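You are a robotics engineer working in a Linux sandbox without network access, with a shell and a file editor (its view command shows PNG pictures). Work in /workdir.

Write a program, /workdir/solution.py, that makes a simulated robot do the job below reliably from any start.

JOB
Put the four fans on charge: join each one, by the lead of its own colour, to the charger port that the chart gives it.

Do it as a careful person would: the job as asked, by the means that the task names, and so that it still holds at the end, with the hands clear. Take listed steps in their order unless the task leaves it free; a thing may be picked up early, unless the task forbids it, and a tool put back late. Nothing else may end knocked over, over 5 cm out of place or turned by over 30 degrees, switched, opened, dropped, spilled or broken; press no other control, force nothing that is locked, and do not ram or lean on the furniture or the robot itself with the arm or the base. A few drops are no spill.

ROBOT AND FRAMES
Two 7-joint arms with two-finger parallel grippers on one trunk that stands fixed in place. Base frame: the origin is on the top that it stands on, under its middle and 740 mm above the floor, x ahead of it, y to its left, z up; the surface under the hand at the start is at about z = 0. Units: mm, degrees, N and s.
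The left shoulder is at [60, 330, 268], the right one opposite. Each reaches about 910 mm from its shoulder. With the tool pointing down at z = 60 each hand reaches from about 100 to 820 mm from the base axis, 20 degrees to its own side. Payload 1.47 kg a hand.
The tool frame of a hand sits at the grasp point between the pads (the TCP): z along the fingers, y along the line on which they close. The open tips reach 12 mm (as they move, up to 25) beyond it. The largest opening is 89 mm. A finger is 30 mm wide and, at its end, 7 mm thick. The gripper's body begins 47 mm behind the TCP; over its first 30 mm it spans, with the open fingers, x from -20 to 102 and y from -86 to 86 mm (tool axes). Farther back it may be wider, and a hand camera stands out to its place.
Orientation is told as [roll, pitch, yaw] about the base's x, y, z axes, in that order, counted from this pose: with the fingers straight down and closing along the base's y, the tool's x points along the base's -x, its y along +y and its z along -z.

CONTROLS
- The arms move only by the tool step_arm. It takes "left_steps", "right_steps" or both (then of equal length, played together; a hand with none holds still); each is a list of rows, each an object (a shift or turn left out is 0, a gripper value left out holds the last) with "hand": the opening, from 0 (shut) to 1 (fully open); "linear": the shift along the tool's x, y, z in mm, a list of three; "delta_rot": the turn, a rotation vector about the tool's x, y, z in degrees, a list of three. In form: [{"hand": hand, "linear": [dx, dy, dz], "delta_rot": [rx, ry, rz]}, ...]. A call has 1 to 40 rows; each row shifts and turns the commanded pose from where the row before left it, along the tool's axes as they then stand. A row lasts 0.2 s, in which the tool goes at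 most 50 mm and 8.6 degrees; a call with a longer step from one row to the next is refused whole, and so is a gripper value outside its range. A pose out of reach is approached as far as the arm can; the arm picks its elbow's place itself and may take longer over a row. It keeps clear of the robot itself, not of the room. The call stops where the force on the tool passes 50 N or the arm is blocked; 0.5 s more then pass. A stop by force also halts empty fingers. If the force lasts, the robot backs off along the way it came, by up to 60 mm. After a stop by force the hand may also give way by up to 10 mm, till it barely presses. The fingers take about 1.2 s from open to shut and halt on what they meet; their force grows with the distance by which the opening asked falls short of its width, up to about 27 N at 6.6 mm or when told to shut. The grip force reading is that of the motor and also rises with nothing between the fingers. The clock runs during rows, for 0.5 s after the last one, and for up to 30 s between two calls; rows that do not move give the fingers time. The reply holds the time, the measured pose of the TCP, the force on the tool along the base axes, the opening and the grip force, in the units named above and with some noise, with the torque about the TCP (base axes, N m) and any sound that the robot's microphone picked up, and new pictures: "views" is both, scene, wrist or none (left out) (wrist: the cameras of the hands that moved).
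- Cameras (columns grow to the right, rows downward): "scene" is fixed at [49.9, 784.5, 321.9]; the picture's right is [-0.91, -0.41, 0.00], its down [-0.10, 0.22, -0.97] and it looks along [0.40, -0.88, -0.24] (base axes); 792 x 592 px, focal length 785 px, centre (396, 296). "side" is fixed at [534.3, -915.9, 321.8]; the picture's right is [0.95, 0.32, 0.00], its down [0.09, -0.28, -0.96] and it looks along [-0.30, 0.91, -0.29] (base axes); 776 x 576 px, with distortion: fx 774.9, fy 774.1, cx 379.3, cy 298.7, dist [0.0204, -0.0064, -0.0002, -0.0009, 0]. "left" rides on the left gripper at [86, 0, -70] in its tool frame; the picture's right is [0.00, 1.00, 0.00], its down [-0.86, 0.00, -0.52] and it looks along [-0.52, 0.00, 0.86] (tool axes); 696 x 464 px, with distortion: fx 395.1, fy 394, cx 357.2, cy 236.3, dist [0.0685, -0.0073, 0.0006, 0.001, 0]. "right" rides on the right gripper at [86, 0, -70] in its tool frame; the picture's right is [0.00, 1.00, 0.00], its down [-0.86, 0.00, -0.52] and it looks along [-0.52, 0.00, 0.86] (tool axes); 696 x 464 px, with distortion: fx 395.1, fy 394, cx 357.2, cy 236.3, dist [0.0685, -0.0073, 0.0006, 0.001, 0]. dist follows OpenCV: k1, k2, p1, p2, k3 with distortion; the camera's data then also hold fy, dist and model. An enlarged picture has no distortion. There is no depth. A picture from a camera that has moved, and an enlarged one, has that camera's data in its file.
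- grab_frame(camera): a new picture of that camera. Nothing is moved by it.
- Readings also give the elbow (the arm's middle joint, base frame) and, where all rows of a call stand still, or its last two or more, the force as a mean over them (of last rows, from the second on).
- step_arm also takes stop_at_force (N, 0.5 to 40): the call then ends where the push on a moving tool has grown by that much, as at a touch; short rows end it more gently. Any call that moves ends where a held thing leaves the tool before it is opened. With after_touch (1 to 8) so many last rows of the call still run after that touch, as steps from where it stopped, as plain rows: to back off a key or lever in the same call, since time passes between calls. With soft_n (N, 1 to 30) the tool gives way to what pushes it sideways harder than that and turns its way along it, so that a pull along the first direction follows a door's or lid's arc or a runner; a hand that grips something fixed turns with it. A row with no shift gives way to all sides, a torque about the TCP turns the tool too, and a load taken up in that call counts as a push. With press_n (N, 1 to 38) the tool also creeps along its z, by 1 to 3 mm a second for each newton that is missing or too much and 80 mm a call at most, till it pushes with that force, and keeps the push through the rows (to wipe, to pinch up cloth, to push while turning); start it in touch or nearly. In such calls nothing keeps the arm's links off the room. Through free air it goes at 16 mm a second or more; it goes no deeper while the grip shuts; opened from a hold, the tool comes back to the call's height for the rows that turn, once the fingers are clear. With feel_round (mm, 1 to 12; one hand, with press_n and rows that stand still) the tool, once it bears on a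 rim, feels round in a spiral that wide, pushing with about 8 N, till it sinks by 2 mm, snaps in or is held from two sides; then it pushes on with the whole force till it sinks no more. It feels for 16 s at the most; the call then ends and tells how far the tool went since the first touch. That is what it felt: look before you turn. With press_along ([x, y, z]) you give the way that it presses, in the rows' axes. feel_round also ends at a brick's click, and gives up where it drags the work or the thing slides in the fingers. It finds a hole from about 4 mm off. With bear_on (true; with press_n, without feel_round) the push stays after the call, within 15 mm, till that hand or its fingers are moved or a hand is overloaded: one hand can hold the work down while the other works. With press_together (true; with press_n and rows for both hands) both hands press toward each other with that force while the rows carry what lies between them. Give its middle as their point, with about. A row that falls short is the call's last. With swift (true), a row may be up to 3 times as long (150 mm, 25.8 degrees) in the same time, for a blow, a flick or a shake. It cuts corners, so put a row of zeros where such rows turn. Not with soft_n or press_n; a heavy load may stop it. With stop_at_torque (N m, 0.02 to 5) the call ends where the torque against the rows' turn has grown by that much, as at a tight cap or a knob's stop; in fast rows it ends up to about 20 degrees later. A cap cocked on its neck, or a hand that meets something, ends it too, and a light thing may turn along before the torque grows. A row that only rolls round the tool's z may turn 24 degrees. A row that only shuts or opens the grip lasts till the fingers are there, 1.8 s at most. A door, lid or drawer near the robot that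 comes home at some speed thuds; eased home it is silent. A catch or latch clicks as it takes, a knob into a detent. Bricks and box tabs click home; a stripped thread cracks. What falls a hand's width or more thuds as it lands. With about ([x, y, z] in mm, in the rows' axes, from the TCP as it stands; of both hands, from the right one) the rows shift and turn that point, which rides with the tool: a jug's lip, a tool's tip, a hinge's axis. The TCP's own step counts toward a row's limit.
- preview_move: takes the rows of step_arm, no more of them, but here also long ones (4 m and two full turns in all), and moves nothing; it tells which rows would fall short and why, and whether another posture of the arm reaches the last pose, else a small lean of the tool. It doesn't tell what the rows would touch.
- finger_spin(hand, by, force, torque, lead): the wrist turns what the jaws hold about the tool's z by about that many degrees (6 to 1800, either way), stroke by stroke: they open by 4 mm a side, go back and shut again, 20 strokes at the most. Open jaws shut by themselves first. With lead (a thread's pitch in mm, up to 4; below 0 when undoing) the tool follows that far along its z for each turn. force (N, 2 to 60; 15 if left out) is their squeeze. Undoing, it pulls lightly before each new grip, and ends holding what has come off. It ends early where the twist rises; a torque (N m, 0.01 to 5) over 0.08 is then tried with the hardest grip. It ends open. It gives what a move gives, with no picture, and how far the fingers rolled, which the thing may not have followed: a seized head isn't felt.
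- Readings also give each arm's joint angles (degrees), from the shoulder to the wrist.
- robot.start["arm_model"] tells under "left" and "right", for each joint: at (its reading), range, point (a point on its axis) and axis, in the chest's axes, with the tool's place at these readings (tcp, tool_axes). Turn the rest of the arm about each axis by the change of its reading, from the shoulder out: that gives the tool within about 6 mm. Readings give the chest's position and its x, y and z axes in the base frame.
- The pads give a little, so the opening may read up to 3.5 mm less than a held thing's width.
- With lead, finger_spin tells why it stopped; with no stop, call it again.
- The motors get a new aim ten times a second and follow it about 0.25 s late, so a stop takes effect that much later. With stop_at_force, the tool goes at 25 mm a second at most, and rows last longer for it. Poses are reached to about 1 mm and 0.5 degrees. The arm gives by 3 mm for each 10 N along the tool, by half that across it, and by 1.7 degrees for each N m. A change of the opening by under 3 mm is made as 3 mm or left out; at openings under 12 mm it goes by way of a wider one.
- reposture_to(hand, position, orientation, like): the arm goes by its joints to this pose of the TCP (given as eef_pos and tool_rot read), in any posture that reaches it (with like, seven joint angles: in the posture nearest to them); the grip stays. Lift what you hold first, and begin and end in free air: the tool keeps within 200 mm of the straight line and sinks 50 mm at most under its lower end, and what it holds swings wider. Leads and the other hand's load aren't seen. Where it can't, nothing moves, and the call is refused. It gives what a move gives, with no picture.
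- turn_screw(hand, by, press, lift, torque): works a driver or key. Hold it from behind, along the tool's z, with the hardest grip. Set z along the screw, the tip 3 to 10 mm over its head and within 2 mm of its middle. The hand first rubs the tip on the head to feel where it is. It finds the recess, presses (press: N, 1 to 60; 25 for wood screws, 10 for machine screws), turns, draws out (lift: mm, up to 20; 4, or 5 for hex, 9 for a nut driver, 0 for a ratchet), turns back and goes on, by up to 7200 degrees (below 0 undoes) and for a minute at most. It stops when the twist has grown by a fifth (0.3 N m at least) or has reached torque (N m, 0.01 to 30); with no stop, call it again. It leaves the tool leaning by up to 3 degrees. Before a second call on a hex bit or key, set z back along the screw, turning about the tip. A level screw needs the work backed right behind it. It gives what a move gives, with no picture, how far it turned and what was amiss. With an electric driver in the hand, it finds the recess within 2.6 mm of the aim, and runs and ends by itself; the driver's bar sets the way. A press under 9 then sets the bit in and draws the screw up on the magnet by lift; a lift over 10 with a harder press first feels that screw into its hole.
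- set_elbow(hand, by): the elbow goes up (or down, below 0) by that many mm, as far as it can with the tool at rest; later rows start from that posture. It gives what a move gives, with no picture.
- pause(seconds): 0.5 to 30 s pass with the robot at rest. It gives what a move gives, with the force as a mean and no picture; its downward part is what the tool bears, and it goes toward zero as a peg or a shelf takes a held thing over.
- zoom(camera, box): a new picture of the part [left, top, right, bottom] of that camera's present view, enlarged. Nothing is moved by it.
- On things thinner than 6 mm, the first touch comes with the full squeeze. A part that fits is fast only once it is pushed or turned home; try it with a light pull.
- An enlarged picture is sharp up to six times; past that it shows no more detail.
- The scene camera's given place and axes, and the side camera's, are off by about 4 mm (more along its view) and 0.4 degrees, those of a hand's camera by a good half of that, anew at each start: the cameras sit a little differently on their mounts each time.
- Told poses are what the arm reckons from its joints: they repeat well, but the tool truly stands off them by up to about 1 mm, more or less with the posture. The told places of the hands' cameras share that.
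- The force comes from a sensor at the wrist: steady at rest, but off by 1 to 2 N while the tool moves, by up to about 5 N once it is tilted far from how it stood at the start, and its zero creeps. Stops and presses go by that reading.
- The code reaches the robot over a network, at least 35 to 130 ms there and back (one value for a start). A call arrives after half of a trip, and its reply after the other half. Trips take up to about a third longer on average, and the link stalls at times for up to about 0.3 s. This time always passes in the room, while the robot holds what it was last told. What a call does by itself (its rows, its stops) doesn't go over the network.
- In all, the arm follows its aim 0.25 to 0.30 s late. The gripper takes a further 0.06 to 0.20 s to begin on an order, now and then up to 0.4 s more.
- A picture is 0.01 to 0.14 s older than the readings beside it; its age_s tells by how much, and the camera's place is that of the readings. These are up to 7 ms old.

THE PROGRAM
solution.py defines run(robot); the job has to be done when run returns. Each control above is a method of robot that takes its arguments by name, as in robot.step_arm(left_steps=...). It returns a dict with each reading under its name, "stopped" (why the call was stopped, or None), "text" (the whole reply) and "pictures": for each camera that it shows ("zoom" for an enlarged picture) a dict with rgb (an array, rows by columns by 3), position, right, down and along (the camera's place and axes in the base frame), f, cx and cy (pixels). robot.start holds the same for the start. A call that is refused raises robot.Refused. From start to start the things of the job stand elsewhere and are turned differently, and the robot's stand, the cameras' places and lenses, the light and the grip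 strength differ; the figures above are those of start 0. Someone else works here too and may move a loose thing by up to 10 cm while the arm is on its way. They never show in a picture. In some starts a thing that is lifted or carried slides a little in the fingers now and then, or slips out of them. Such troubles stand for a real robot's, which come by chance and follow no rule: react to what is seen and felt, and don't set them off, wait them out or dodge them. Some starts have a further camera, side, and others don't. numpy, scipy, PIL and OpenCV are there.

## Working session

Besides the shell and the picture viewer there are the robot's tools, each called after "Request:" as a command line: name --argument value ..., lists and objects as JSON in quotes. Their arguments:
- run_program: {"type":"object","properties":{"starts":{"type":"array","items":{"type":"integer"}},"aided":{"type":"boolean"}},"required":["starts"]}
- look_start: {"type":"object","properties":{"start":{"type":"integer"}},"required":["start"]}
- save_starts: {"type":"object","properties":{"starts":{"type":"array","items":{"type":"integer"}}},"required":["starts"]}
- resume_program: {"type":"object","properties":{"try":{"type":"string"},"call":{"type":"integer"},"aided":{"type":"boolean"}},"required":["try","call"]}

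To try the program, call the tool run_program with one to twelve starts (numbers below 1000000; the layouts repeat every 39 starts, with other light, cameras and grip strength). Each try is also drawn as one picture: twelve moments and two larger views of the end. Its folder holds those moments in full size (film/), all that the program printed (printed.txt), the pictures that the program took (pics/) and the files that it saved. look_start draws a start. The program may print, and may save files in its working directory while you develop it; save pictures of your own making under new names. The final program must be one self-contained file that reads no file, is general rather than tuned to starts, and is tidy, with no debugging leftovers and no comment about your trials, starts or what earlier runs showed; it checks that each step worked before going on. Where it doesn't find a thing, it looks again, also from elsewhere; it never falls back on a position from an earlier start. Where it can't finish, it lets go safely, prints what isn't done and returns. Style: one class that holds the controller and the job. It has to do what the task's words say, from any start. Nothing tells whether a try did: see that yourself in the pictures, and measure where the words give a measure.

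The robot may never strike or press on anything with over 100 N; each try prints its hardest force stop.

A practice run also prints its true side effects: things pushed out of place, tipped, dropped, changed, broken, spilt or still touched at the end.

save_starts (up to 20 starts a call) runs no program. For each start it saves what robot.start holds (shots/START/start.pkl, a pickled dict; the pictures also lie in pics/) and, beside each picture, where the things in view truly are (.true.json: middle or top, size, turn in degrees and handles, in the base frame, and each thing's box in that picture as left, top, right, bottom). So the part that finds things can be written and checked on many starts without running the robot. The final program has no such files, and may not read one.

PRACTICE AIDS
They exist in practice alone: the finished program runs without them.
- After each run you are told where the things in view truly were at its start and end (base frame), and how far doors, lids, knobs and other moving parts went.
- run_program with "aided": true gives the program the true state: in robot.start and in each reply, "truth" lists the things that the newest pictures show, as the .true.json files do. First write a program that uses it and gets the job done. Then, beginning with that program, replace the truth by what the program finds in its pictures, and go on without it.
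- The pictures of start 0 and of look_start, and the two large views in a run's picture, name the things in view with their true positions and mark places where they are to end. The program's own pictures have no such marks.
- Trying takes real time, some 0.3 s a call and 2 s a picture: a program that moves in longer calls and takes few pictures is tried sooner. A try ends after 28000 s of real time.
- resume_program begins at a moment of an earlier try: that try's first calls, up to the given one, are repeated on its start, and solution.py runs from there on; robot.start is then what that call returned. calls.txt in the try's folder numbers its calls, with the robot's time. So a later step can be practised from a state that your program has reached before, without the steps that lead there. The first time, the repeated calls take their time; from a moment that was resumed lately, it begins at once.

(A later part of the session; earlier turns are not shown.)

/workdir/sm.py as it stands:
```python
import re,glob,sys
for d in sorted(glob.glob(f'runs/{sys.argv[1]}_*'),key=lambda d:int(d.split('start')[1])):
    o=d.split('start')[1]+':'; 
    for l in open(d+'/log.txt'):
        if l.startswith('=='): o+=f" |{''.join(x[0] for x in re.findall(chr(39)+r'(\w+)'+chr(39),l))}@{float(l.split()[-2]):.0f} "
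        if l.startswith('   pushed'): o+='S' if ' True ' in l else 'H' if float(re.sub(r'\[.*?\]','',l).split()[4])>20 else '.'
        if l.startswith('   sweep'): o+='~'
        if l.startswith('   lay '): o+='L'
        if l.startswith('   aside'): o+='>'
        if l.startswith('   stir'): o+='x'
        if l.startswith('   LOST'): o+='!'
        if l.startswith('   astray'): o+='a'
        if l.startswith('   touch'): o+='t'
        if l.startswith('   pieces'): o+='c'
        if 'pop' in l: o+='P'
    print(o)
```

Request:
run_program --starts '[88,94,101,133,138,122,127,130,117,119,124,143]' --aided true

```text
start 88: the program ran to its end; ended at 1323 s after 912 calls; force stops 0; side effects: none; picture: runs/029_start88/film.png
truly, at the start (base frame, mm): pink charging lead middle [228.0, 206.0, 2.0]; large pink plug middle [139.0, 191.0, 5.0], turned -123.0 degrees; small pink plug middle [114.0, 150.0, 5.0], turned -123.0 degrees; teal charging lead middle [368.0, 153.0, 2.0]; large teal plug middle [244.0, 178.0, 5.0], turned -103.0 degrees; small teal plug middle [235.0, 131.0, 5.0], turned -103.0 degrees; yellow charging lead middle [316.0, -346.0, 6.0]; large yellow plug middle [187.0, -319.0, 5.0], turned -91.0 degrees; small yellow plug middle [188.0, -367.0, 5.0], turned -91.0 degrees; blue charging lead middle [457.0, -421.0, 2.0]; large blue plug middle [327.0, -449.0, 5.0], turned -67.0 degrees; small blue plug middle [347.0, -493.0, 5.0], turned -67.0 degrees; pink hand fan middle [392.0, 59.0, 31.0], turned -90.0 degrees; teal hand fan middle [392.0, -47.0, 31.0], turned -90.0 degrees; blue hand fan middle [392.0, -259.0, 31.0], turned -90.0 degrees; port chart middle [613.0, -87.0, 133.0], turned -90.0 degrees
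truly, at the end (base frame, mm): pink charging lead middle [282.0, -3.0, 57.0]; large pink plug middle [222.0, -46.0, 45.0], turned 90.0 degrees; small pink plug middle [380.0, 58.0, 58.0], turned -88.0 degrees; teal charging lead middle [338.0, 3.0, 67.0]; large teal plug middle [222.0, -11.0, 45.0], turned 90.0 degrees; small teal plug middle [380.0, -47.0, 58.0], turned 90.0 degrees; yellow charging lead middle [278.0, -99.0, 72.0]; large yellow plug middle [222.0, -189.0, 45.0], turned -90.0 degrees; small yellow plug middle [381.0, -153.0, 58.0], turned 90.0 degrees; blue charging lead middle [318.0, -184.0, 51.0]; large blue plug middle [222.0, -118.0, 45.0], turned -90.0 degrees; small blue plug middle [380.0, -259.0, 58.0], turned 89.0 degrees; blue hand fan middle [390.0, -259.0, 31.0], turned -90.0 degrees
All four fans are on charge.
[('tl', ['no hand can take it where it lies']), ('yl', ['no hand can take it where it lies']), ('bs', ['it was not found', 'it did not lie where it had been seen'])]

start 94: the program ran to its end; ended at 2228 s after 1388 calls; force stops 0; side effects: none; picture: runs/029_start94/film.png
truly, at the start (base frame, mm): pink charging lead middle [327.0, 310.0, 2.0]; large pink plug middle [224.0, 393.0, 5.0], turned -118.0 degrees; small pink plug middle [202.0, 350.0, 5.0], turned -118.0 degrees; teal charging lead middle [275.0, 216.0, 2.0]; large teal plug middle [171.0, 282.0, 5.0], turned -128.0 degrees; small teal plug middle [143.0, 244.0, 5.0], turned -128.0 degrees; yellow charging lead middle [92.0, -207.0, 2.0]; large yellow plug middle [-38.0, -182.0, 5.0], turned -55.0 degrees; small yellow plug middle [-9.0, -221.0, 5.0], turned -55.0 degrees; blue charging lead middle [347.0, -484.0, 2.0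]; large blue plug middle [236.0, -410.0, 5.0], turned -113.0 degrees; small blue plug middle [219.0, -455.0, 5.0], turned -113.0 degrees; port chart middle [515.0, -28.0, 133.0], turned -91.0 degrees; blue hand fan middle [292.0, -209.0, 31.0], turned -90.0 degrees; yellow hand fan middle [292.0, -103.0, 31.0], turned -90.0 degrees; teal hand fan middle [292.0, 3.0, 31.0], turned -90.0 degrees
truly, at the end (base frame, mm): pink charging lead middle [232.0, -8.0, 60.0]; large pink plug middle [122.0, 4.0, 45.0], turned 91.0 degrees; small pink plug middle [281.0, 108.0, 58.0], turned 91.0 degrees; teal charging lead middle [235.0, 49.0, 66.0]; large teal plug middle [122.0, 39.0, 45.0], turned 90.0 degrees; small teal plug middle [280.0, 3.0, 58.0], turned 89.0 degrees; yellow charging lead middle [213.0, -235.0, 38.0]; large yellow plug middle [191.0, -418.0, 11.0], turned -134.0 degrees; small yellow plug middle [281.0, -104.0, 58.0], turned 92.0 degrees; blue charging lead middle [219.0, -154.0, 70.0]; large blue plug middle [123.0, -67.0, 45.0], turned -91.0 degrees; small blue plug middle [281.0, -209.0, 58.0], turned 88.0 degrees; blue hand fan middle [291.0, -209.0, 31.0], turned -90.0 degrees
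Not done: the large yellow plug is not in its socket; no hand can take it where it lies.
[('yl', ['no hand can take it where it lies', 'no hand can take it where it lies', 'no hand can take it where it lies', 'no hand can take it where it lies', 'no hand can take it where it lies', 'no hand can take it where it lies', 'no hand can take it where it lies', 'no hand can take it where it lies', 'it was not found', 'no hand can take it where it lies', 'no hand can take it where it lies']), ('ys', ['no hand can take it where it lies']), ('bl', ["something lay in the fingers' way"])]

start 101: the program ran to its end; ended at 1117 s after 801 calls; force stops 0; side effects: none; picture: runs/029_start101/film.png
truly, at the start (base frame, mm): pink charging lead middle [266.0, 438.0, 2.0]; large pink plug middle [134.0, 445.0, 5.0], turned -83.0 degrees; small pink plug middle [141.0, 398.0, 5.0], turned -83.0 degrees; teal charging lead middle [511.0, 402.0, 8.0]; large teal plug middle [398.0, 459.0, 5.0], turned -111.0 degrees; small teal plug middle [382.0, 414.0, 5.0], turned -111.0 degrees; yellow charging lead middle [244.0, -114.0, 2.0]; large yellow plug middle [109.0, -114.0, 5.0], turned -53.0 degrees; small yellow plug middle [139.0, -151.0, 5.0], turned -53.0 degrees; blue charging lead middle [407.0, -126.0, 2.0]; large blue plug middle [277.0, -85.0, 5.0], turned -81.0 degrees; small blue plug middle [286.0, -133.0, 5.0], turned -81.0 degrees; blue hand fan middle [442.0, -9.0, 31.0], turned -90.0 degrees; yellow hand fan middle [442.0, 97.0, 31.0], turned -90.0 degrees; port chart middle [666.0, 152.0, 133.0], turned -91.0 degrees; teal hand fan middle [442.0, 203.0, 31.0], turned -90.0 degrees
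truly, at the end (base frame, mm): pink charging lead middle [383.0, 193.0, 61.0]; large pink plug middle [272.0, 203.0, 46.0], turned 90.0 degrees; small pink plug middle [431.0, 309.0, 58.0], turned 92.0 degrees; teal charging lead middle [389.0, 251.0, 69.0]; large teal plug middle [271.0, 240.0, 45.0], turned 90.0 degrees; small teal plug middle [430.0, 203.0, 58.0], turned 91.0 degrees; yellow charging lead middle [395.0, 21.0, 63.0]; large yellow plug middle [272.0, 59.0, 45.0], turned 90.0 degrees; small yellow plug middle [431.0, 97.0, 58.0], turned -90.0 degrees; blue charging lead middle [357.0, 22.0, 54.0]; large blue plug middle [272.0, 132.0, 45.0], turned -90.0 degrees; small blue plug middle [431.0, -10.0, 58.0], turned -90.0 degrees; pink hand fan middle [441.0, 309.0, 31.0], turned -90.0 degrees
All four fans are on charge.
[('tl', ['no hand can take it where it lies']), ('ts', ['no hand can take it where it lies']), ('bs', ['no hand can take it where it lies'])]

start 133: the program ran to its end; ended at 1404 s after 874 calls; force stops 0; side effects: none; picture: runs/029_start133/film.png
truly, at the start (base frame, mm): pink charging lead middle [327.0, 310.0, 2.0]; large pink plug middle [224.0, 393.0, 5.0], turned -118.0 degrees; small pink plug middle [202.0, 350.0, 5.0], turned -118.0 degrees; teal charging lead middle [275.0, 216.0, 2.0]; large teal plug middle [171.0, 282.0, 5.0], turned -128.0 degrees; small teal plug middle [143.0, 244.0, 5.0], turned -128.0 degrees; yellow charging lead middle [92.0, -207.0, 2.0]; large yellow plug middle [-38.0, -182.0, 5.0], turned -55.0 degrees; small yellow plug middle [-9.0, -221.0, 5.0], turned -55.0 degrees; blue charging lead middle [347.0, -484.0, 2.0]; large blue plug middle [236.0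, -410.0, 5.0], turned -113.0 degrees; small blue plug middle [219.0, -455.0, 5.0], turned -113.0 degrees; port chart middle [515.0, -28.0, 133.0], turned -91.0 degrees; pink hand fan middle [292.0, 109.0, 31.0], turned -90.0 degrees; teal hand fan middle [292.0, 3.0, 31.0], turned -90.0 degrees; blue hand fan middle [292.0, -209.0, 31.0], turned -90.0 degrees
truly, at the end (base frame, mm): pink charging lead middle [233.0, -5.0, 56.0]; large pink plug middle [122.0, 4.0, 45.0], turned 90.0 degrees; small pink plug middle [281.0, 109.0, 58.0], turned 91.0 degrees; teal charging lead middle [162.0, 3.0, 72.0]; large teal plug middle [121.0, 40.0, 45.0], turned 90.0 degrees; small teal plug middle [280.0, 3.0, 58.0], turned 90.0 degrees; yellow charging lead middle [176.0, -123.0, 81.0]; large yellow plug middle [122.0, -140.0, 45.0], turned -91.0 degrees; small yellow plug middle [281.0, -104.0, 58.0], turned 91.0 degrees; blue charging lead middle [168.0, -151.0, 61.0]; large blue plug middle [122.0, -68.0, 45.0], turned 89.0 degrees; small blue plug middle [281.0, -210.0, 58.0], turned 90.0 degrees; blue hand fan middle [291.0, -210.0, 31.0], turned -90.0 degrees
All four fans are on charge.
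[('yl', ['no hand can take it where it lies', 'no hand can take it where it lies', 'no hand can take it where it lies'])]

start 138: the program ran to its end; ended at 1210 s after 847 calls; force stops 0; side effects: none; picture: runs/029_start138/film.png
truly, at the start (base frame, mm): pink charging lead middle [194.0, 424.0, 2.0]; large pink plug middle [67.0, 460.0, 5.0], turned -96.0 degrees; small pink plug middle [63.0, 413.0, 5.0], turned -96.0 degrees; teal charging lead middle [251.0, 284.0, 2.0]; large teal plug middle [153.0, 288.0, 5.0], turned -125.0 degrees; small teal plug middle [126.0, 248.0, 5.0], turned -125.0 degrees; yellow charging lead middle [158.0, -159.0, 3.0]; large yellow plug middle [36.0, -146.0, 5.0], turned -84.0 degrees; small yellow plug middle [42.0, -194.0, 5.0], turned -84.0 degrees; blue charging lead middle [250.0, -226.0, 2.0]; large blue plug middle [121.0, -198.0, 5.0], turned -92.0 degrees; small blue plug middle [120.0, -246.0, 5.0], turned -92.0 degrees; port chart middle [569.0, 36.0, 133.0], turned -89.0 degrees; pink hand fan middle [342.0, 209.0, 31.0], turned -90.0 degrees; blue hand fan middle [342.0, -109.0, 31.0], turned -90.0 degrees; yellow hand fan middle [342.0, -3.0, 31.0], turned -90.0 degrees
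truly, at the end (base frame, mm): pink charging lead middle [270.0, 171.0, 57.0]; large pink plug middle [172.0, 103.0, 45.0], turned 90.0 degrees; small pink plug middle [330.0, 208.0, 58.0], turned 91.0 degrees; teal charging lead middle [229.0, 159.0, 59.0]; large teal plug middle [171.0, 140.0, 45.0], turned 90.0 degrees; small teal plug middle [331.0, 102.0, 58.0], turned 90.0 degrees; yellow charging lead middle [255.0, -74.0, 47.0]; large yellow plug middle [172.0, -40.0, 45.0], turned -90.0 degrees; small yellow plug middle [332.0, -4.0, 58.0], turned -89.0 degrees; blue charging lead middle [224.0, -41.0, 78.0]; large blue plug middle [172.0, 32.0, 45.0], turned 91.0 degrees; small blue plug middle [331.0, -110.0, 58.0], turned 90.0 degrees; pink hand fan middle [340.0, 209.0, 31.0], turned -90.0 degrees
All four fans are on charge.
[('ps', ['no hand can take it where it lies', 'no hand can take it where it lies']), ('tl', ['no hand can take it where it lies']), ('bs', ['no hand can take it where it lies'])]

start 122: the program ran to its end; ended at 1631 s after 1146 calls; force stops 0; side effects: none; picture: runs/029_start122/film.png
truly, at the start (base frame, mm): pink charging lead middle [424.0, 291.0, 3.0]; large pink plug middle [295.0, 322.0, 5.0], turned -94.0 degrees; small pink plug middle [294.0, 275.0, 5.0], turned -87.0 degrees; teal charging lead middle [364.0, 227.0, 2.0]; large teal plug middle [236.0, 188.0, 5.0], turned -63.0 degrees; small teal plug middle [261.0, 147.0, 5.0], turned -63.0 degrees; yellow charging lead middle [330.0, -389.0, 3.0]; large yellow plug middle [220.0, -322.0, 5.0], turned -107.0 degrees; small yellow plug middle [198.0, -365.0, 5.0], turned -105.0 degrees; blue charging lead middle [331.0, -439.0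, 3.0]; large blue plug middle [196.0, -450.0, 5.0], turned -80.0 degrees; small blue plug middle [217.0, -494.0, 5.0], turned -76.0 degrees; pink hand fan middle [392.0, 59.0, 31.0], turned -90.0 degrees; teal hand fan middle [392.0, -47.0, 31.0], turned -90.0 degrees; blue hand fan middle [392.0, -259.0, 31.0], turned -90.0 degrees; yellow hand fan middle [392.0, -153.0, 31.0], turned -90.0 degrees
truly, at the end (base frame, mm): pink charging lead middle [303.0, -42.0, 65.0]; large pink plug middle [222.0, -46.0, 45.0], turned 90.0 degrees; small pink plug middle [380.0, 59.0, 58.0], turned 87.0 degrees; teal charging lead middle [341.0, 14.0, 72.0]; large teal plug middle [223.0, -10.0, 45.0], turned 90.0 degrees; small teal plug middle [381.0, -47.0, 58.0], turned -89.0 degrees; yellow charging lead middle [311.0, -159.0, 50.0]; large yellow plug middle [222.0, -190.0, 45.0], turned 90.0 degrees; small yellow plug middle [381.0, -153.0, 58.0], turned 87.0 degrees; blue charging lead middle [300.0, -154.0, 51.0]; large blue plug middle [221.0, -118.0, 46.0], turned -90.0 degrees; small blue plug middle [382.0, -258.0, 58.0], turned 91.0 degrees; blue hand fan middle [392.0, -258.0, 31.0], turned -89.0 degrees
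All four fans are on charge.
[('yl', ['no hand can take it where it lies', 'no hand can take it where it lies']), ('ys', ['a lead kept lying on its socket'])]

start 127: the program ran to its end; ended at 1069 s after 746 calls; force stops 0; side effects: none; picture: runs/029_start127/film.png
truly, at the start (base frame, mm): pink charging lead middle [228.0, 206.0, 2.0]; large pink plug middle [139.0, 191.0, 5.0], turned -123.0 degrees; small pink plug middle [114.0, 150.0, 5.0], turned -123.0 degrees; teal charging lead middle [368.0, 153.0, 2.0]; large teal plug middle [244.0, 178.0, 5.0], turned -103.0 degrees; small teal plug middle [235.0, 131.0, 5.0], turned -103.0 degrees; yellow charging lead middle [316.0, -346.0, 6.0]; large yellow plug middle [187.0, -319.0, 5.0], turned -91.0 degrees; small yellow plug middle [188.0, -367.0, 5.0], turned -91.0 degrees; blue charging lead middle [457.0, -421.0, 2.0]; large blue plug middle [327.0, -449.0, 5.0], turned -67.0 degrees; small blue plug middle [347.0, -493.0, 5.0], turned -67.0 degrees; pink hand fan middle [392.0, 59.0, 31.0], turned -90.0 degrees; blue hand fan middle [392.0, -259.0, 31.0], turned -90.0 degrees; teal hand fan middle [392.0, -47.0, 31.0], turned -90.0 degrees; yellow hand fan middle [392.0, -153.0, 31.0], turned -90.0 degrees
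truly, at the end (base frame, mm): pink charging lead middle [292.0, -11.0, 50.0]; large pink plug middle [222.0, -46.0, 45.0], turned 90.0 degrees; small pink plug middle [381.0, 57.0, 59.0], turned -88.0 degrees; teal charging lead middle [340.0, 0.0, 58.0]; large teal plug middle [222.0, -11.0, 45.0], turned 90.0 degrees; small teal plug middle [380.0, -47.0, 58.0], turned 92.0 degrees; yellow charging lead middle [271.0, -198.0, 53.0]; large yellow plug middle [222.0, -190.0, 45.0], turned -90.0 degrees; small yellow plug middle [381.0, -154.0, 58.0], turned 91.0 degrees; blue charging lead middle [323.0, -185.0, 82.0]; large blue plug middle [223.0, -117.0, 45.0], turned -91.0 degrees; small blue plug middle [381.0, -259.0, 58.0], turned 89.0 degrees; blue hand fan middle [391.0, -259.0, 31.0], turned -90.0 degrees
All four fans are on charge.
[('tl', ['no hand can take it where it lies'])]

start 130: the program ran to its end; ended at 1415 s after 996 calls; force stops 0; side effects: none; picture: runs/029_start130/film.png
truly, at the start (base frame, mm): pink charging lead middle [450.0, 329.0, 2.0]; large pink plug middle [333.0, 392.0, 5.0], turned -108.0 degrees; small pink plug middle [319.0, 346.0, 5.0], turned -108.0 degrees; teal charging lead middle [297.0, 252.0, 2.0]; large teal plug middle [192.0, 302.0, 5.0], turned -128.0 degrees; small teal plug middle [163.0, 264.0, 5.0], turned -128.0 degrees; yellow charging lead middle [434.0, -335.0, 2.0]; large yellow plug middle [316.0, -274.0, 5.0], turned -107.0 degrees; small yellow plug middle [303.0, -321.0, 5.0], turned -107.0 degrees; blue charging lead middle [313.0, -352.0, 2.0]; large blue plug middle [203.0, -273.0, 5.0], turned -97.0 degrees; small blue plug middle [198.0, -321.0, 5.0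], turned -97.0 degrees; blue hand fan middle [392.0, -159.0, 31.0], turned -90.0 degrees; yellow hand fan middle [392.0, -53.0, 31.0], turned -90.0 degrees; pink hand fan middle [392.0, 159.0, 31.0], turned -90.0 degrees; port chart middle [621.0, 0.0, 133.0], turned -90.0 degrees
truly, at the end (base frame, mm): pink charging lead middle [331.0, 121.0, 77.0]; large pink plug middle [222.0, 54.0, 45.0], turned -90.0 degrees; small pink plug middle [380.0, 159.0, 58.0], turned 90.0 degrees; teal charging lead middle [305.0, 90.0, 45.0]; large teal plug middle [222.0, 91.0, 45.0], turned 90.0 degrees; small teal plug middle [381.0, 54.0, 59.0], turned -89.0 degrees; yellow charging lead middle [332.0, -51.0, 58.0]; large yellow plug middle [222.0, -90.0, 45.0], turned -91.0 degrees; small yellow plug middle [380.0, -53.0, 59.0], turned 90.0 degrees; blue charging lead middle [325.0, -32.0, 64.0]; large blue plug middle [221.0, -18.0, 45.0], turned 90.0 degrees; small blue plug middle [380.0, -159.0, 58.0], turned 90.0 degrees
All four fans are on charge.
[('ys', ['a lead kept lying on its socket']), ('bs', ['it did not lie where it had been seen'])]

start 117: the program ran to its end; ended at 1523 s after 1007 calls; force stops 0; side effects: none; picture: runs/029_start117/film.png
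truly, at the start (base frame, mm): pink charging lead middle [272.0, 248.0, 2.0]; large pink plug middle [161.0, 266.0, 5.0], turned -117.0 degrees; small pink plug middle [140.0, 223.0, 5.0], turned -117.0 degrees; teal charging lead middle [300.0, 158.0, 2.0]; large teal plug middle [219.0, 134.0, 5.0], turned -124.0 degrees; small teal plug middle [193.0, 94.0, 5.0], turned -124.0 degrees; yellow charging lead middle [344.0, -215.0, 18.0]; large yellow plug middle [217.0, -244.0, 5.0], turned -64.0 degrees; small yellow plug middle [239.0, -287.0, 5.0], turned -64.0 degrees; blue charging lead middle [473.0, -387.0, 2.0]; large blue plug middle [342.0, -408.0, 5.0], turned -71.0 degrees; small blue plug middle [359.0, -453.0, 5.0], turned -71.0 degrees; blue hand fan middle [442.0, -209.0, 31.0], turned -90.0 degrees; pink hand fan middle [442.0, 109.0, 31.0], turned -90.0 degrees; yellow hand fan middle [442.0, -103.0, 31.0], turned -90.0 degrees; teal hand fan middle [442.0, 3.0, 31.0], turned -90.0 degrees
truly, at the end (base frame, mm): pink charging lead middle [339.0, 117.0, 51.0]; large pink plug middle [272.0, 5.0, 45.0], turned -90.0 degrees; small pink plug middle [432.0, 110.0, 59.0], turned -89.0 degrees; teal charging lead middle [350.0, 53.0, 43.0]; large teal plug middle [272.0, 40.0, 45.0], turned 90.0 degrees; small teal plug middle [432.0, 4.0, 58.0], turned -89.0 degrees; yellow charging lead middle [329.0, -45.0, 61.0]; large yellow plug middle [272.0, -139.0, 46.0], turned 89.0 degrees; small yellow plug middle [433.0, -103.0, 58.0], turned -87.0 degrees; blue charging lead middle [369.0, -132.0, 79.0]; large blue plug middle [272.0, -67.0, 45.0], turned -91.0 degrees; small blue plug middle [430.0, -208.0, 58.0], turned 89.0 degrees
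All four fans are on charge.
[('ts', ['a lead kept lying on its socket']), ('ys', ['a lead kept lying on its socket'])]

start 119: the program ran to its end; ended at 959 s after 684 calls; force stops 0; side effects: none; picture: runs/029_start119/film.png
truly, at the start (base frame, mm): pink charging lead middle [281.0, 445.0, 2.0]; large pink plug middle [152.0, 417.0, 5.0], turned -67.0 degrees; small pink plug middle [171.0, 373.0, 5.0], turned -67.0 degrees; teal charging lead middle [267.0, 325.0, 2.0]; large teal plug middle [146.0, 269.0, 5.0], turned -55.0 degrees; small teal plug middle [175.0, 231.0, 5.0], turned -55.0 degrees; yellow charging lead middle [239.0, -70.0, 14.0]; large yellow plug middle [123.0, -127.0, 5.0], turned -54.0 degrees; small yellow plug middle [152.0, -165.0, 5.0], turned -54.0 degrees; blue charging lead middle [492.0, -275.0, 2.0]; large blue plug middle [364.0, -237.0, 5.0], turned -96.0 degrees; small blue plug middle [361.0, -285.0, 5.0], turned -96.0 degrees; pink hand fan middle [442.0, 209.0, 31.0], turned -90.0 degrees; teal hand fan middle [442.0, 103.0, 31.0], turned -90.0 degrees; blue hand fan middle [442.0, -109.0, 31.0], turned -90.0 degrees; port chart middle [668.0, 72.0, 133.0], turned -90.0 degrees
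truly, at the end (base frame, mm): pink charging lead middle [384.0, 94.0, 60.0]; large pink plug middle [272.0, 104.0, 45.0], turned 90.0 degrees; small pink plug middle [431.0, 208.0, 58.0], turned 90.0 degrees; teal charging lead middle [351.0, 139.0, 54.0]; large teal plug middle [272.0, 140.0, 45.0], turned 90.0 degrees; small teal plug middle [432.0, 103.0, 58.0], turned -88.0 degrees; yellow charging lead middle [306.0, 37.0, 67.0]; large yellow plug middle [273.0, -40.0, 45.0], turned -89.0 degrees; small yellow plug middle [430.0, -3.0, 58.0], turned 90.0 degrees; blue charging lead middle [314.0, -50.0, 53.0]; large blue plug middle [271.0, 32.0, 45.0], turned 89.0 degrees; small blue plug middle [430.0, -109.0, 58.0], turned 90.0 degrees
All four fans are on charge.
[('bl', ['no hand can take it where it lies'])]

start 124: the program ran to its end; ended at 862 s after 656 calls; force stops 0; side effects: none; picture: runs/029_start124/film.png
truly, at the start (base frame, mm): pink charging lead middle [486.0, 437.0, 2.0]; large pink plug middle [362.0, 485.0, 5.0], turned -101.0 degrees; small pink plug middle [354.0, 438.0, 5.0], turned -101.0 degrees; teal charging lead middle [299.0, 331.0, 2.0]; large teal plug middle [183.0, 381.0, 5.0], turned -113.0 degrees; small teal plug middle [165.0, 336.0, 5.0], turned -113.0 degrees; yellow charging lead middle [301.0, -222.0, 2.0]; large yellow plug middle [168.0, -225.0, 5.0], turned -78.0 degrees; small yellow plug middle [179.0, -272.0, 5.0], turned -78.0 degrees; blue charging lead middle [410.0, -292.0, 2.0]; large blue plug middle [278.0, -278.0, 5.0], turned -86.0 degrees; small blue plug middle [283.0, -325.0, 5.0], turned -86.0 degrees; pink hand fan middle [442.0, 209.0, 31.0], turned -90.0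 degrees; blue hand fan middle [442.0, -109.0, 31.0], turned -90.0 degrees; teal hand fan middle [442.0, 103.0, 31.0], turned -90.0 degrees; yellow hand fan middle [442.0, -3.0, 31.0], turned -90.0 degrees
truly, at the end (base frame, mm): pink charging lead middle [351.0, 117.0, 56.0]; large pink plug middle [272.0, 104.0, 45.0], turned 90.0 degrees; small pink plug middle [430.0, 209.0, 58.0], turned 92.0 degrees; teal charging lead middle [350.0, 148.0, 55.0]; large teal plug middle [272.0, 140.0, 45.0], turned 89.0 degrees; small teal plug middle [432.0, 103.0, 58.0], turned -89.0 degrees; yellow charging lead middle [376.0, -15.0, 53.0]; large yellow plug middle [272.0, -40.0, 45.0], turned -90.0 degrees; small yellow plug middle [432.0, -3.0, 58.0], turned -89.0 degrees; blue charging lead middle [367.0, -52.0, 56.0]; large blue plug middle [272.0, 32.0, 45.0], turned -91.0 degrees; small blue plug middle [431.0, -109.0, 58.0], turned 87.0 degrees
All four fans are on charge.
[]

start 143: the program ran to its end; ended at 962 s after 679 calls; force stops 0; side effects: none; picture: runs/029_start143/film.png
truly, at the start (base frame, mm): pink charging lead middle [372.0, 448.0, 2.0]; large pink plug middle [244.0, 484.0, 5.0], turned -95.0 degrees; small pink plug middle [241.0, 436.0, 5.0], turned -95.0 degrees; teal charging lead middle [345.0, 323.0, 2.0]; large teal plug middle [219.0, 345.0, 5.0], turned -98.0 degrees; small teal plug middle [213.0, 297.0, 5.0], turned -98.0 degrees; yellow charging lead middle [444.0, -223.0, 2.0]; large yellow plug middle [311.0, -217.0, 5.0], turned -82.0 degrees; small yellow plug middle [319.0, -264.0, 5.0], turned -82.0 degrees; blue charging lead middle [301.0, -299.0, 2.0]; large blue plug middle [209.0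, -203.0, 5.0], turned -125.0 degrees; small blue plug middle [183.0, -244.0, 5.0], turned -125.0 degrees; blue hand fan middle [442.0, -109.0, 31.0], turned -90.0 degrees; yellow hand fan middle [442.0, -3.0, 31.0], turned -90.0 degrees; pink hand fan middle [442.0, 209.0, 31.0], turned -90.0 degrees; teal hand fan middle [442.0, 103.0, 31.0], turned -90.0 degrees
truly, at the end (base frame, mm): pink charging lead middle [379.0, 94.0, 62.0]; large pink plug middle [272.0, 105.0, 46.0], turned 91.0 degrees; small pink plug middle [431.0, 208.0, 58.0], turned 92.0 degrees; teal charging lead middle [379.0, 172.0, 63.0]; large teal plug middle [273.0, 140.0, 45.0], turned 90.0 degrees; small teal plug middle [431.0, 103.0, 58.0], turned -89.0 degrees; yellow charging lead middle [348.0, -16.0, 54.0]; large yellow plug middle [272.0, -40.0, 45.0], turned 91.0 degrees; small yellow plug middle [431.0, -3.0, 58.0], turned 90.0 degrees; blue charging lead middle [356.0, -46.0, 47.0]; large blue plug middle [272.0, 32.0, 45.0], turned 90.0 degrees; small blue plug middle [431.0, -110.0, 58.0], turned -90.0 degrees
All four fans are on charge.
[]
```

```bash
cd /workdir && python sm.py 029 | cut -c1-260; grep -v "pic \|feed\|  at \|  # " runs/029_start94/log.txt | cut -c1-170 | sed -n "/== ('yellow', 'large')/,\$p" | grep -v "slot\|push\|tight\|own set\|depth\|socket\|lying\|stereo" | head -150
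```

```text
88: |ps@37 tS |pl@147 tS |ts@232 tS |tl@344 tL |tl@396 tS |ys@482 tS |yl@595 tL |yl@647 tS |bs@738 c |bs@862 ctL |bs@993 t>S |bl@1158 t~~S
94: |ps@49 t..S |pl@191 tS |ys@284 aaact |ys@459 tS |yl@562 t |yl@637 aaaaaaaaaaaaact |yl@871 tL |yl@938 tL |ts@1016 t>>S |tl@1200 tS |bs@1284 tS |bl@1389 ttL |bl@1472 tS |yl@1561 tL |yl@1617 tctt |yl@1730 tL |yl@1785 ctL |yl@1851 ctt |yl@2010 ct |yl@2076 tL |
101: |ps@61 tS |pl@158 tS |ys@249 tS |yl@365 tS |ts@448 tL |ts@522 tS |tl@663 tL |tl@722 tS |bs@806 tL |bs@893 tS |bl@991 tS
117: |ys@38 t>>>>L |ys@288 tS |yl@393 tS |ts@489 t>>>>L |ts@750 tS |tl@858 tS |ps@970 tS |pl@1078 t~~x~~S |bs@1278 tS |bl@1389 tS
119: |ps@43 tS |pl@160 tS |ts@255 tS |tl@354 tS |ys@446 tS |yl@562 tS |bs@641 tS |bl@746 tL |bl@827 tS
122: |ps@37 tS |pl@147 t..S |ys@271 t>>x>x>xL |ys@493 tS |yl@612 ttL |yl@693 tL |yl@743 tS |ts@832 t..H~~H~~H~~S |tl@1279 tS |bs@1370 tS |bl@1490 tS
124: |ps@28 tS |pl@145 tS |ts@237 tS |tl@327 tS |ys@417 tS |yl@526 tS |bs@611 tS |bl@731 tS
127: |ps@38 tS |pl@148 tS |ts@242 t>>>S |tl@457 tL |tl@519 t~~S |ys@655 tS |yl@759 tS |bs@846 tS |bl@950 tS
130: |ts@38 tS |tl@139 tS |ys@226 tH~~H~~H~~HL |ys@612 tS |yl@719 tS |bs@824 ctL |bs@980 tS |bl@1097 tS |ps@1185 tS |pl@1287 tS
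133: |ps@49 tS |pl@159 tS |ys@255 aatS |yl@431 t |yl@511 aaaaaaaaaaactaa |yl@795 tL |yl@855 tS |ts@948 tS |tl@1065 tS |bs@1156 tS |bl@1270 tS
138: |ps@46 ctL |ps@160 ctL |ps@217 tS |pl@328 t.S |ts@442 tS |tl@562 ctL |tl@613 tS |ys@694 tS |yl@815 tS |bs@902 tL |bs@977 tS |bl@1082 tS
143: |ps@42 tS |pl@158 tS |ys@248 tS |yl@369 tS |ts@464 t.S |tl@598 t.S |bs@712 tS |bl@817 tS
== ('yellow', 'large') 356 562.4 89.81
   seen yellow large True [ -47.16 -164.77    4.47] 161.42 [0.97 0.44]
   awkward no hand can take it where it lies
   plan right 60.0 0.74 [ 62. -70.  77. 156.  41.  86. 109.] False
   close large True [ -44.45 -164.56    4.5 ] 161.24 -0.0 1.0
   touch [-0.89  0.01 -0.85] [-1.1  0.2  0.6]
   shut [-0.49  0.81  0.25] [-0.7  0.5  0. ] 16.8
   spots []
   spots []
SETBACK ('yellow', 'large') no hand can take it where it lies
== ('yellow', 'large') 389 637.3 117.46
   seen yellow large True [ -47.42 -165.17    4.48] 161.45 [0.97 0.4 ]
   awkward no hand can take it where it lies
   plan left 90.0 3.02 [ 79.  19.  19. 117.  -9.  45. -95.] False
   refused left [  -6. -179.   96.] [ 79.  19.  19. 117.  -9.  45. -95.] it found no way there; nothing moved
   short [  -5.74 -179.17   96.05] [29.54 32.77 35.45] time: 666.5 left_eef_pos: [23.8, -146.4, 131.5] left_tool_rot: [2.7, -2.3, -4.9] left_force: [0.0, -0.4, -0.8] left
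   astray 56.59 time: 666.5 left_eef_pos: [23.8, -146.4, 131.5] left_tool_rot: [2.7, -2.3, -4.9] left_force: [0.0, -0.4, -0.8] left_wrist_torque: [0.06, 0.03, -0.02] left
   refused left [  -6. -179.   96.] [ 79.  19.  19. 117.  -9.  45. -95.] it found no way there; nothing moved
   short [  -5.74 -179.17   96.05] [34.74 32.07 59.25] time: 682.1 left_eef_pos: [29.0, -147.1, 155.3] left_tool_rot: [1.9, -3.3, -9.0] left_force: [0.5, -0.6, -0.7] left
   astray 75.8 time: 682.1 left_eef_pos: [29.0, -147.1, 155.3] left_tool_rot: [1.9, -3.3, -9.0] left_force: [0.5, -0.6, -0.7] left_wrist_torque: [0.08, 0.08, 0.0] left_gr
   round [ 57.   8.  13. 115.  -2.  43. -83.]
   refused left [  51. -182.  233.] [ 74.   1.  19. 118.  -7.  52. -92.] it found no way there; nothing moved
   short [  51.1  -181.95  233.16] [27.3  -3.45 16.94] time: 690.6 left_eef_pos: [78.4, -185.4, 250.1] left_tool_rot: [-11.5, -5.8, -4.0] left_force: [0.0, -0.2, -1.2] le
   astray 32.31 time: 690.6 left_eef_pos: [78.4, -185.4, 250.1] left_tool_rot: [-11.5, -5.8, -4.0] left_force: [0.0, -0.2, -1.2] left_wrist_torque: [0.0, 0.0, -0.01] left
   plan left 90.0 3.02 [ 78.  19.  20. 117.  -9.  45. -95.] False
   refused left [  47. -183.  252.] [ 72.  -1.  22. 117.  -7.  52. -93.] it found no way there; nothing moved
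   short [  47.1  -183.18  252.28] [31.2  -2.22 -2.28] time: 692.6 left_eef_pos: [78.3, -185.4, 250.0] left_tool_rot: [-11.5, -5.8, -4.0] left_force: [-0.2, -0.4, -1.2] l
   astray 31.36 time: 692.6 left_eef_pos: [78.3, -185.4, 250.0] left_tool_rot: [-11.5, -5.8, -4.0] left_force: [-0.2, -0.4, -1.2] left_wrist_torque: [0.02, -0.02, -0.01] 
   round [ 49. -12.   6. 117.  -7.  74. -93.]
   refused left [  26. -162.  139.] [ 76.  12.  20. 119.  -9.  51. -95.] it found no way there; nothing moved
   short [  25.77 -162.48  139.14] [43.73 10.58 36.36] time: 707.0 left_eef_pos: [69.5, -151.9, 175.5] left_tool_rot: [1.3, -4.5, -10.3] left_force: [0.2, -0.4, -0.7] lef
   astray 57.85 time: 707.0 left_eef_pos: [69.5, -151.9, 175.5] left_tool_rot: [1.3, -4.5, -10.3] left_force: [0.2, -0.4, -0.7] left_wrist_torque: [0.04, 0.05, -0.01] lef
   plan left 90.0 3.03 [ 76.  19.  23. 117. -11.  46. -94.] False
   refused left [  40. -163.  204.] [ 71.   4.  24. 118.  -9.  56. -94.] it found no way there; nothing moved
   short [  39.76 -162.97  203.71] [ 28.94   9.87 -28.41] time: 708.8 left_eef_pos: [68.7, -153.1, 175.3] left_tool_rot: [1.3, -4.5, -10.3] left_force: [0.2, -0.4, -1.1] 
   astray 41.74 time: 708.8 left_eef_pos: [68.7, -153.1, 175.3] left_tool_rot: [1.3, -4.5, -10.3] left_force: [0.2, -0.4, -1.1] left_wrist_torque: [0.05, 0.05, -0.01] lef
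   round [  28.  -26.  -16.  119.  -12.   77. -101.]
   refused left [  -6. -179.   96.] [ 76.  19.  23. 117. -11.  46. -94.] it found no way there; nothing moved
   short [  -5.74 -179.17   96.05] [35.54 33.47 41.45] time: 722.8 left_eef_pos: [29.8, -145.7, 137.5] left_tool_rot: [3.0, -3.2, -16.3] left_force: [0.1, -0.3, -1.2] lef
   astray 64.04 time: 722.8 left_eef_pos: [29.8, -145.7, 137.5] left_tool_rot: [3.0, -3.2, -16.3] left_force: [0.1, -0.3, -1.2] left_wrist_torque: [0.04, 0.02, -0.02] lef
   plan left 90.0 3.04 [ 73.  20.  26. 117. -12.  46. -93.] False
   refused left [  -6. -179.   96.] [ 73.  20.  26. 117. -12.  46. -93.] it found no way there; nothing moved
   short [  -5.74 -179.17   96.05] [35.74 33.47 41.45] time: 724.6 left_eef_pos: [30.0, -145.7, 137.5] left_tool_rot: [3.0, -3.2, -16.3] left_force: [0.1, -0.2, -1.2] lef
   astray 64.15 time: 724.6 left_eef_pos: [30.0, -145.7, 137.5] left_tool_rot: [3.0, -3.2, -16.3] left_force: [0.1, -0.2, -1.2] left_wrist_torque: [0.03, 0.04, -0.02] lef
   short [  30.  -145.7  197.5] [  0.   0. -60.] time: 727.0 left_eef_pos: [30.0, -145.7, 137.5] left_tool_rot: [3.0, -3.2, -16.3] left_force: [0.1, -0.2, -1.2] left_wris
   round [ 41.  -6.  -8. 127. -20.  70. -60.]
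   refused left [  -6. -179.   96.] [ 73.  20.  26. 117. -12.  46. -93.] it found no way there; nothing moved
   short [  -5.74 -179.17   96.05] [38.94 31.47 31.55] time: 742.1 left_eef_pos: [33.2, -147.7, 127.6] left_tool_rot: [3.4, -4.4, -13.1] left_force: [0.3, -0.7, -1.4] lef
   astray 59.18 time: 742.1 left_eef_pos: [33.2, -147.7, 127.6] left_tool_rot: [3.4, -4.4, -13.1] left_force: [0.3, -0.7, -1.4] left_wrist_torque: [0.11, 0.05, -0.01] lef
   plan left 90.0 3.05 [ 72.  20.  27. 117. -13.  46. -92.] False
   refused left [  -6. -179.   96.] [ 72.  20.  27. 117. -13.  46. -92.] it found no way there; nothing moved
   short [  -5.74 -179.17   96.05] [38.14 30.97 30.45] time: 744.8 left_eef_pos: [32.4, -148.2, 126.5] left_tool_rot: [3.4, -4.3, -13.0] left_force: [0.2, -0.4, -1.2] lef
   astray 57.8 time: 744.8 left_eef_pos: [32.4, -148.2, 126.5] left_tool_rot: [3.4, -4.3, -13.0] left_force: [0.2, -0.4, -1.2] left_wrist_torque: [0.06, 0.04, -0.02] left
   round [ 52.  -8.  13. 126. -20.  54. -66.]
   refused left [  29. -167.  139.] [ 70.  12.  26. 119. -13.  50. -89.] it found no way there; nothing moved
   short [  28.81 -167.02  139.38] [50.09 10.02 34.32] time: 761.9 left_eef_pos: [78.9, -157.0, 173.7] left_tool_rot: [-2.2, -9.2, -5.1] left_force: [0.1, -0.3, -1.1] lef
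   astray 61.54 time: 761.9 left_eef_pos: [78.9, -157.0, 173.7] left_tool_rot: [-2.2, -9.2, -5.1] left_force: [0.1, -0.3, -1.1] left_wrist_torque: [0.02, 0.02, -0.02] lef
   plan left 90.0 3.05 [ 72.  20.  27. 117. -13.  46. -92.] False
   refused left [  46. -166.  202.] [ 68.   3.  28. 120. -14.  53. -88.] it found no way there; nothing moved
   short [  45.61 -165.58  202.2 ] [ 32.39   7.78 -27.4 ] time: 763.7 left_eef_pos: [78.0, -157.8, 174.8] left_tool_rot: [-2.2, -9.1, -5.6] left_force: [0.1, -0.5, -1.1] 
   astray 43.13 time: 763.7 left_eef_pos: [78.0, -157.8, 174.8] left_tool_rot: [-2.2, -9.1, -5.6] left_force: [0.1, -0.5, -1.1] left_wrist_torque: [0.05, 0.02, -0.01] lef
   round [ 51.  -3.   2. 107. -19.  72. -90.]
   refused left [  45. -159.  155.] [ 70.  10.  25. 118. -13.  54. -92.] it found no way there; nothing moved
   short [  45.44 -158.87  155.38] [36.66  3.77 22.12] time: 778.2 left_eef_pos: [82.1, -155.1, 177.5] left_tool_rot: [2.1, -7.9, -10.9] left_force: [0.1, -0.6, -0.8] lef
   astray 42.98 time: 778.2 left_eef_pos: [82.1, -155.1, 177.5] left_tool_rot: [2.1, -7.9, -10.9] left_force: [0.1, -0.6, -0.8] left_wrist_torque: [0.07, 0.01, 0.0] left_
   plan left 60.0 3.36 [ -1. -72.  96. 116.  50.  57.  57.] False
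   plan left 60.0 3.37 [ -1. -82.  91. 115.  60.  65.  52.] False
   plan left 35.0 3.77 [ -1. -61. 110. 117.   2.  45.  98.] False
   plan left 35.0 3.77 [  5. -81. 101. 116.  30.  51.  79.] False
   plan left 35.0 3.77 [  6. -86.  99. 115.  37.  54.  75.] False
   plan left 35.0 3.78 [  6. -90.  97. 115.  41.  56.  72.] False
   plan left 35.0 3.78 [  6. -94.  95. 114.  45.  59.  70.] False
   plan left 35.0 3.79 [ -7. -49. 118. 117. -17.  47. 112.] False
   pieces 1044 [ -47.42 -165.17    4.48] [(array([  55., -156.,   21.]), 23, -141), (array([  65., -148.,   26.]), 39, -143), (array([  76., -140.,   32.]), 52, -147), (a
   plan right 20.0 17.51 [-117.  -75.  -88.  167.  -64.  143. -158.] False
   plan right 60.0 0.73 [-14. -79.  68. 152.  53. 118. 156.] False
   touch [ 0.23  0.32 -0.7 ] [-0.6  0.1  0.6]
   shut [ 0.13  0.32 -0.7 ] [-0.9  0.1  0.1] 1.5
   spots []
   spots []
   carried [ 225.4 -342.8  132.6]
   spots []
SETBACK ('yellow', 'large') no hand can take it where it lies
== ('yellow', 'large') 507 871.0 157.35
   seen yellow large True [ 206.12 -308.43    4.5 ] 77.93 [1.  0.6]
   awkward no hand can take it where it lies
   plan right 60.0 3.15 [ 109. -100.  -68.  165.  -60.  133. -157.] False
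   close large True [ 207.63 -307.36    4.5 ] 78.07 -0.0 1.0
   touch [ 0.12 -0.02 -0.85] [-0.9  0.2  0.3]
   shut [ 0.32 -0.12  0.15] [-0.8 -0.1 -0.1] 17.2
   spots [9.   9.   4.47]
   lay [ 217.57 -403.79    4.5 ] -100.0 [ 218.63 -397.77   53.  ]
   laid [ 0.57  0.17 -0.1 ] [-1.3  0.5  0.3]
SETBACK ('yellow', 'large') no hand can take it where it lies
== ('yellow', 'large') 540 938.2 176.32
   seen yellow large True [ 208.43 -404.59    4.48] -91.21 [0.89 0.64]
   plan right 32.0 3.38 [ 122.  -90.  -86.  162.  -62.  146. -151.] [ 152.   64. -123.  151.   48.  113.   -4.]
   close large False [ 211.06 -404.66    8.5 ] -89.49 0.0 0.99
   awkward no hand can take it where it lies
   plan right 35.0 0.81 [  16.  -21.  -81.  156.    9.   75. -149.] False
   close large False [ 210.84 -403.15    8.5 ] -89.38 -0.0 0.95
   plan right 35.0 0.8 [  15.  -14.  -77.  155.   14.   76. -156.] False
   close large False [ 210.43 -403.45    8.5 ] -89.43 -0.0 1.0
   touch [0.07 0.45 1.37] [-0.7 -0.2  0.9]
   shut [-0.13 -0.25  3.17] [-0.7  0.   0.2] 9.2
   spots [inf inf inf inf]
   lay [ 183.   -402.12    8.5 ] -120.0 [ 183.13 -401.9    52.7 ]
   laid [ 0.37 -0.5  -0.1 ] [-1.1  0.3  0.7]
SETBACK ('yellow', 'large') no hand can take it where it lies
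== ('teal', 'small') 594 1016.1 192.81
   seen teal large True [158.93 290.27   4.47] 141.53 [0.43 0.92 0.57]
   seen teal small True [128.7  253.21   4.48] 141.8 [1.   0.55 0.62]
   seen teal large True [158.72 290.92   4.47] 141.4 [0.64 0.94 0.51]
   plan left 38.0 1.85 [137.  33. -93. 150.  23.  90. 156.] [ 74.  17. -38. 109.  31.  92.  26.]
   close small True [129.5  253.91   4.5 ] 141.79 -0.0 1.0
   touch [ 0.32  0.26 -0.91] [ 0.5 -1.8  0.3]
   shut [0.22 0.16 1.09] [ 0.4 -1.7 -0.4] 13.2
   aside [-49.37  49.63   0.  ]
      own {'blue'} True
   aside [ 0.19 70.   -0.  ]
== ('teal', 'large') 713 1200.2 202.87
   seen teal large True [167.96 277.89   4.49] 100.51 [1.   0.57]
   plan left 38.0 2.09 [-19. -40.  85. 155.  14.  81. 138.] [ 53. -11.  -0. 141.  30.  77.  38.]
   close large True [168.34 279.6    4.5 ] 100.56 0.0 1.0
   touch [ 0.02 -0.02 -0.91] [ 0.6 -1.3  0.5]
   shut [-0.18  0.18  0.59] [ 0.4 -1.2  0. ] 16.8
== ('blue', 'small') 773 1284.0 209.23
   seen blue small True [ 202.35 -450.      4.51] 157.08 [1.   0.53 0.63]
   seen blue large True [ 222.79 -406.29    4.5 ] 156.51 [0.62 1.   0.61]
   plan right 32.0 1.19 [ 27.  29. -58. 131.   9.  91. 157.] [ 60. -13. -40. 135.   3.  85.  21.]
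   close small True [ 203.31 -448.72    4.5 ] 156.73 0.0 0.99
   touch [ 0.5   0.02 -1.07] [-0.2 -0.2  1.4]
   shut [0.3  0.12 0.03] [-0.4  0.   1. ] 12.8
== ('blue', 'large') 849 1389.3 215.99
   seen blue large True [ 204.3  -409.19    4.5 ] -114.02 [1.   0.66]
   plan right 38.0 2.87 [ 105.  -65.  -81.  158.  -57.  121. -162.] [ 77. -18. -27. 146.  22.  75.  43.]
   close large True [ 205.46 -408.4     4.5 ] -114.12 0.0 1.0
   touch [ 0.29 -0.5  15.89] [-0.5  0.1  1.7]
   awkward something lay in the fingers' way
   plan right 35.0 2.58 [  -6.  -98. -101.  166.  -47.   90.  -84.] False
   close large True [ 205.8 -407.6    4.5] -114.14 -0.0 0.71
   touch [ 0.23  0.07 -1.13] [-0.4  0.   2.3]
   shut [ 0.23  0.07 -1.23] [-0.2 -0.1  1.2] 4.8
   spots [1.33]
   lay [ 213.   -437.88    4.5 ] 120.0 [ 235.   -475.98   48.5 ]
   laid [0.2  0.58 0.  ] [-0.2  0.7  0.8]
SETBACK ('blue', 'large') something lay in the fingers' way
== ('blue', 'large') 900 1471.8 225.41
   seen blue large True [ 226.68 -496.44    4.53] -102.19 [1.   0.44]
   plan right 27.0 3.86 [ 72. -16. -58. 168. -62.  85. 167.] [ 89. -28. -32. 151.  10.  67.  57.]
```

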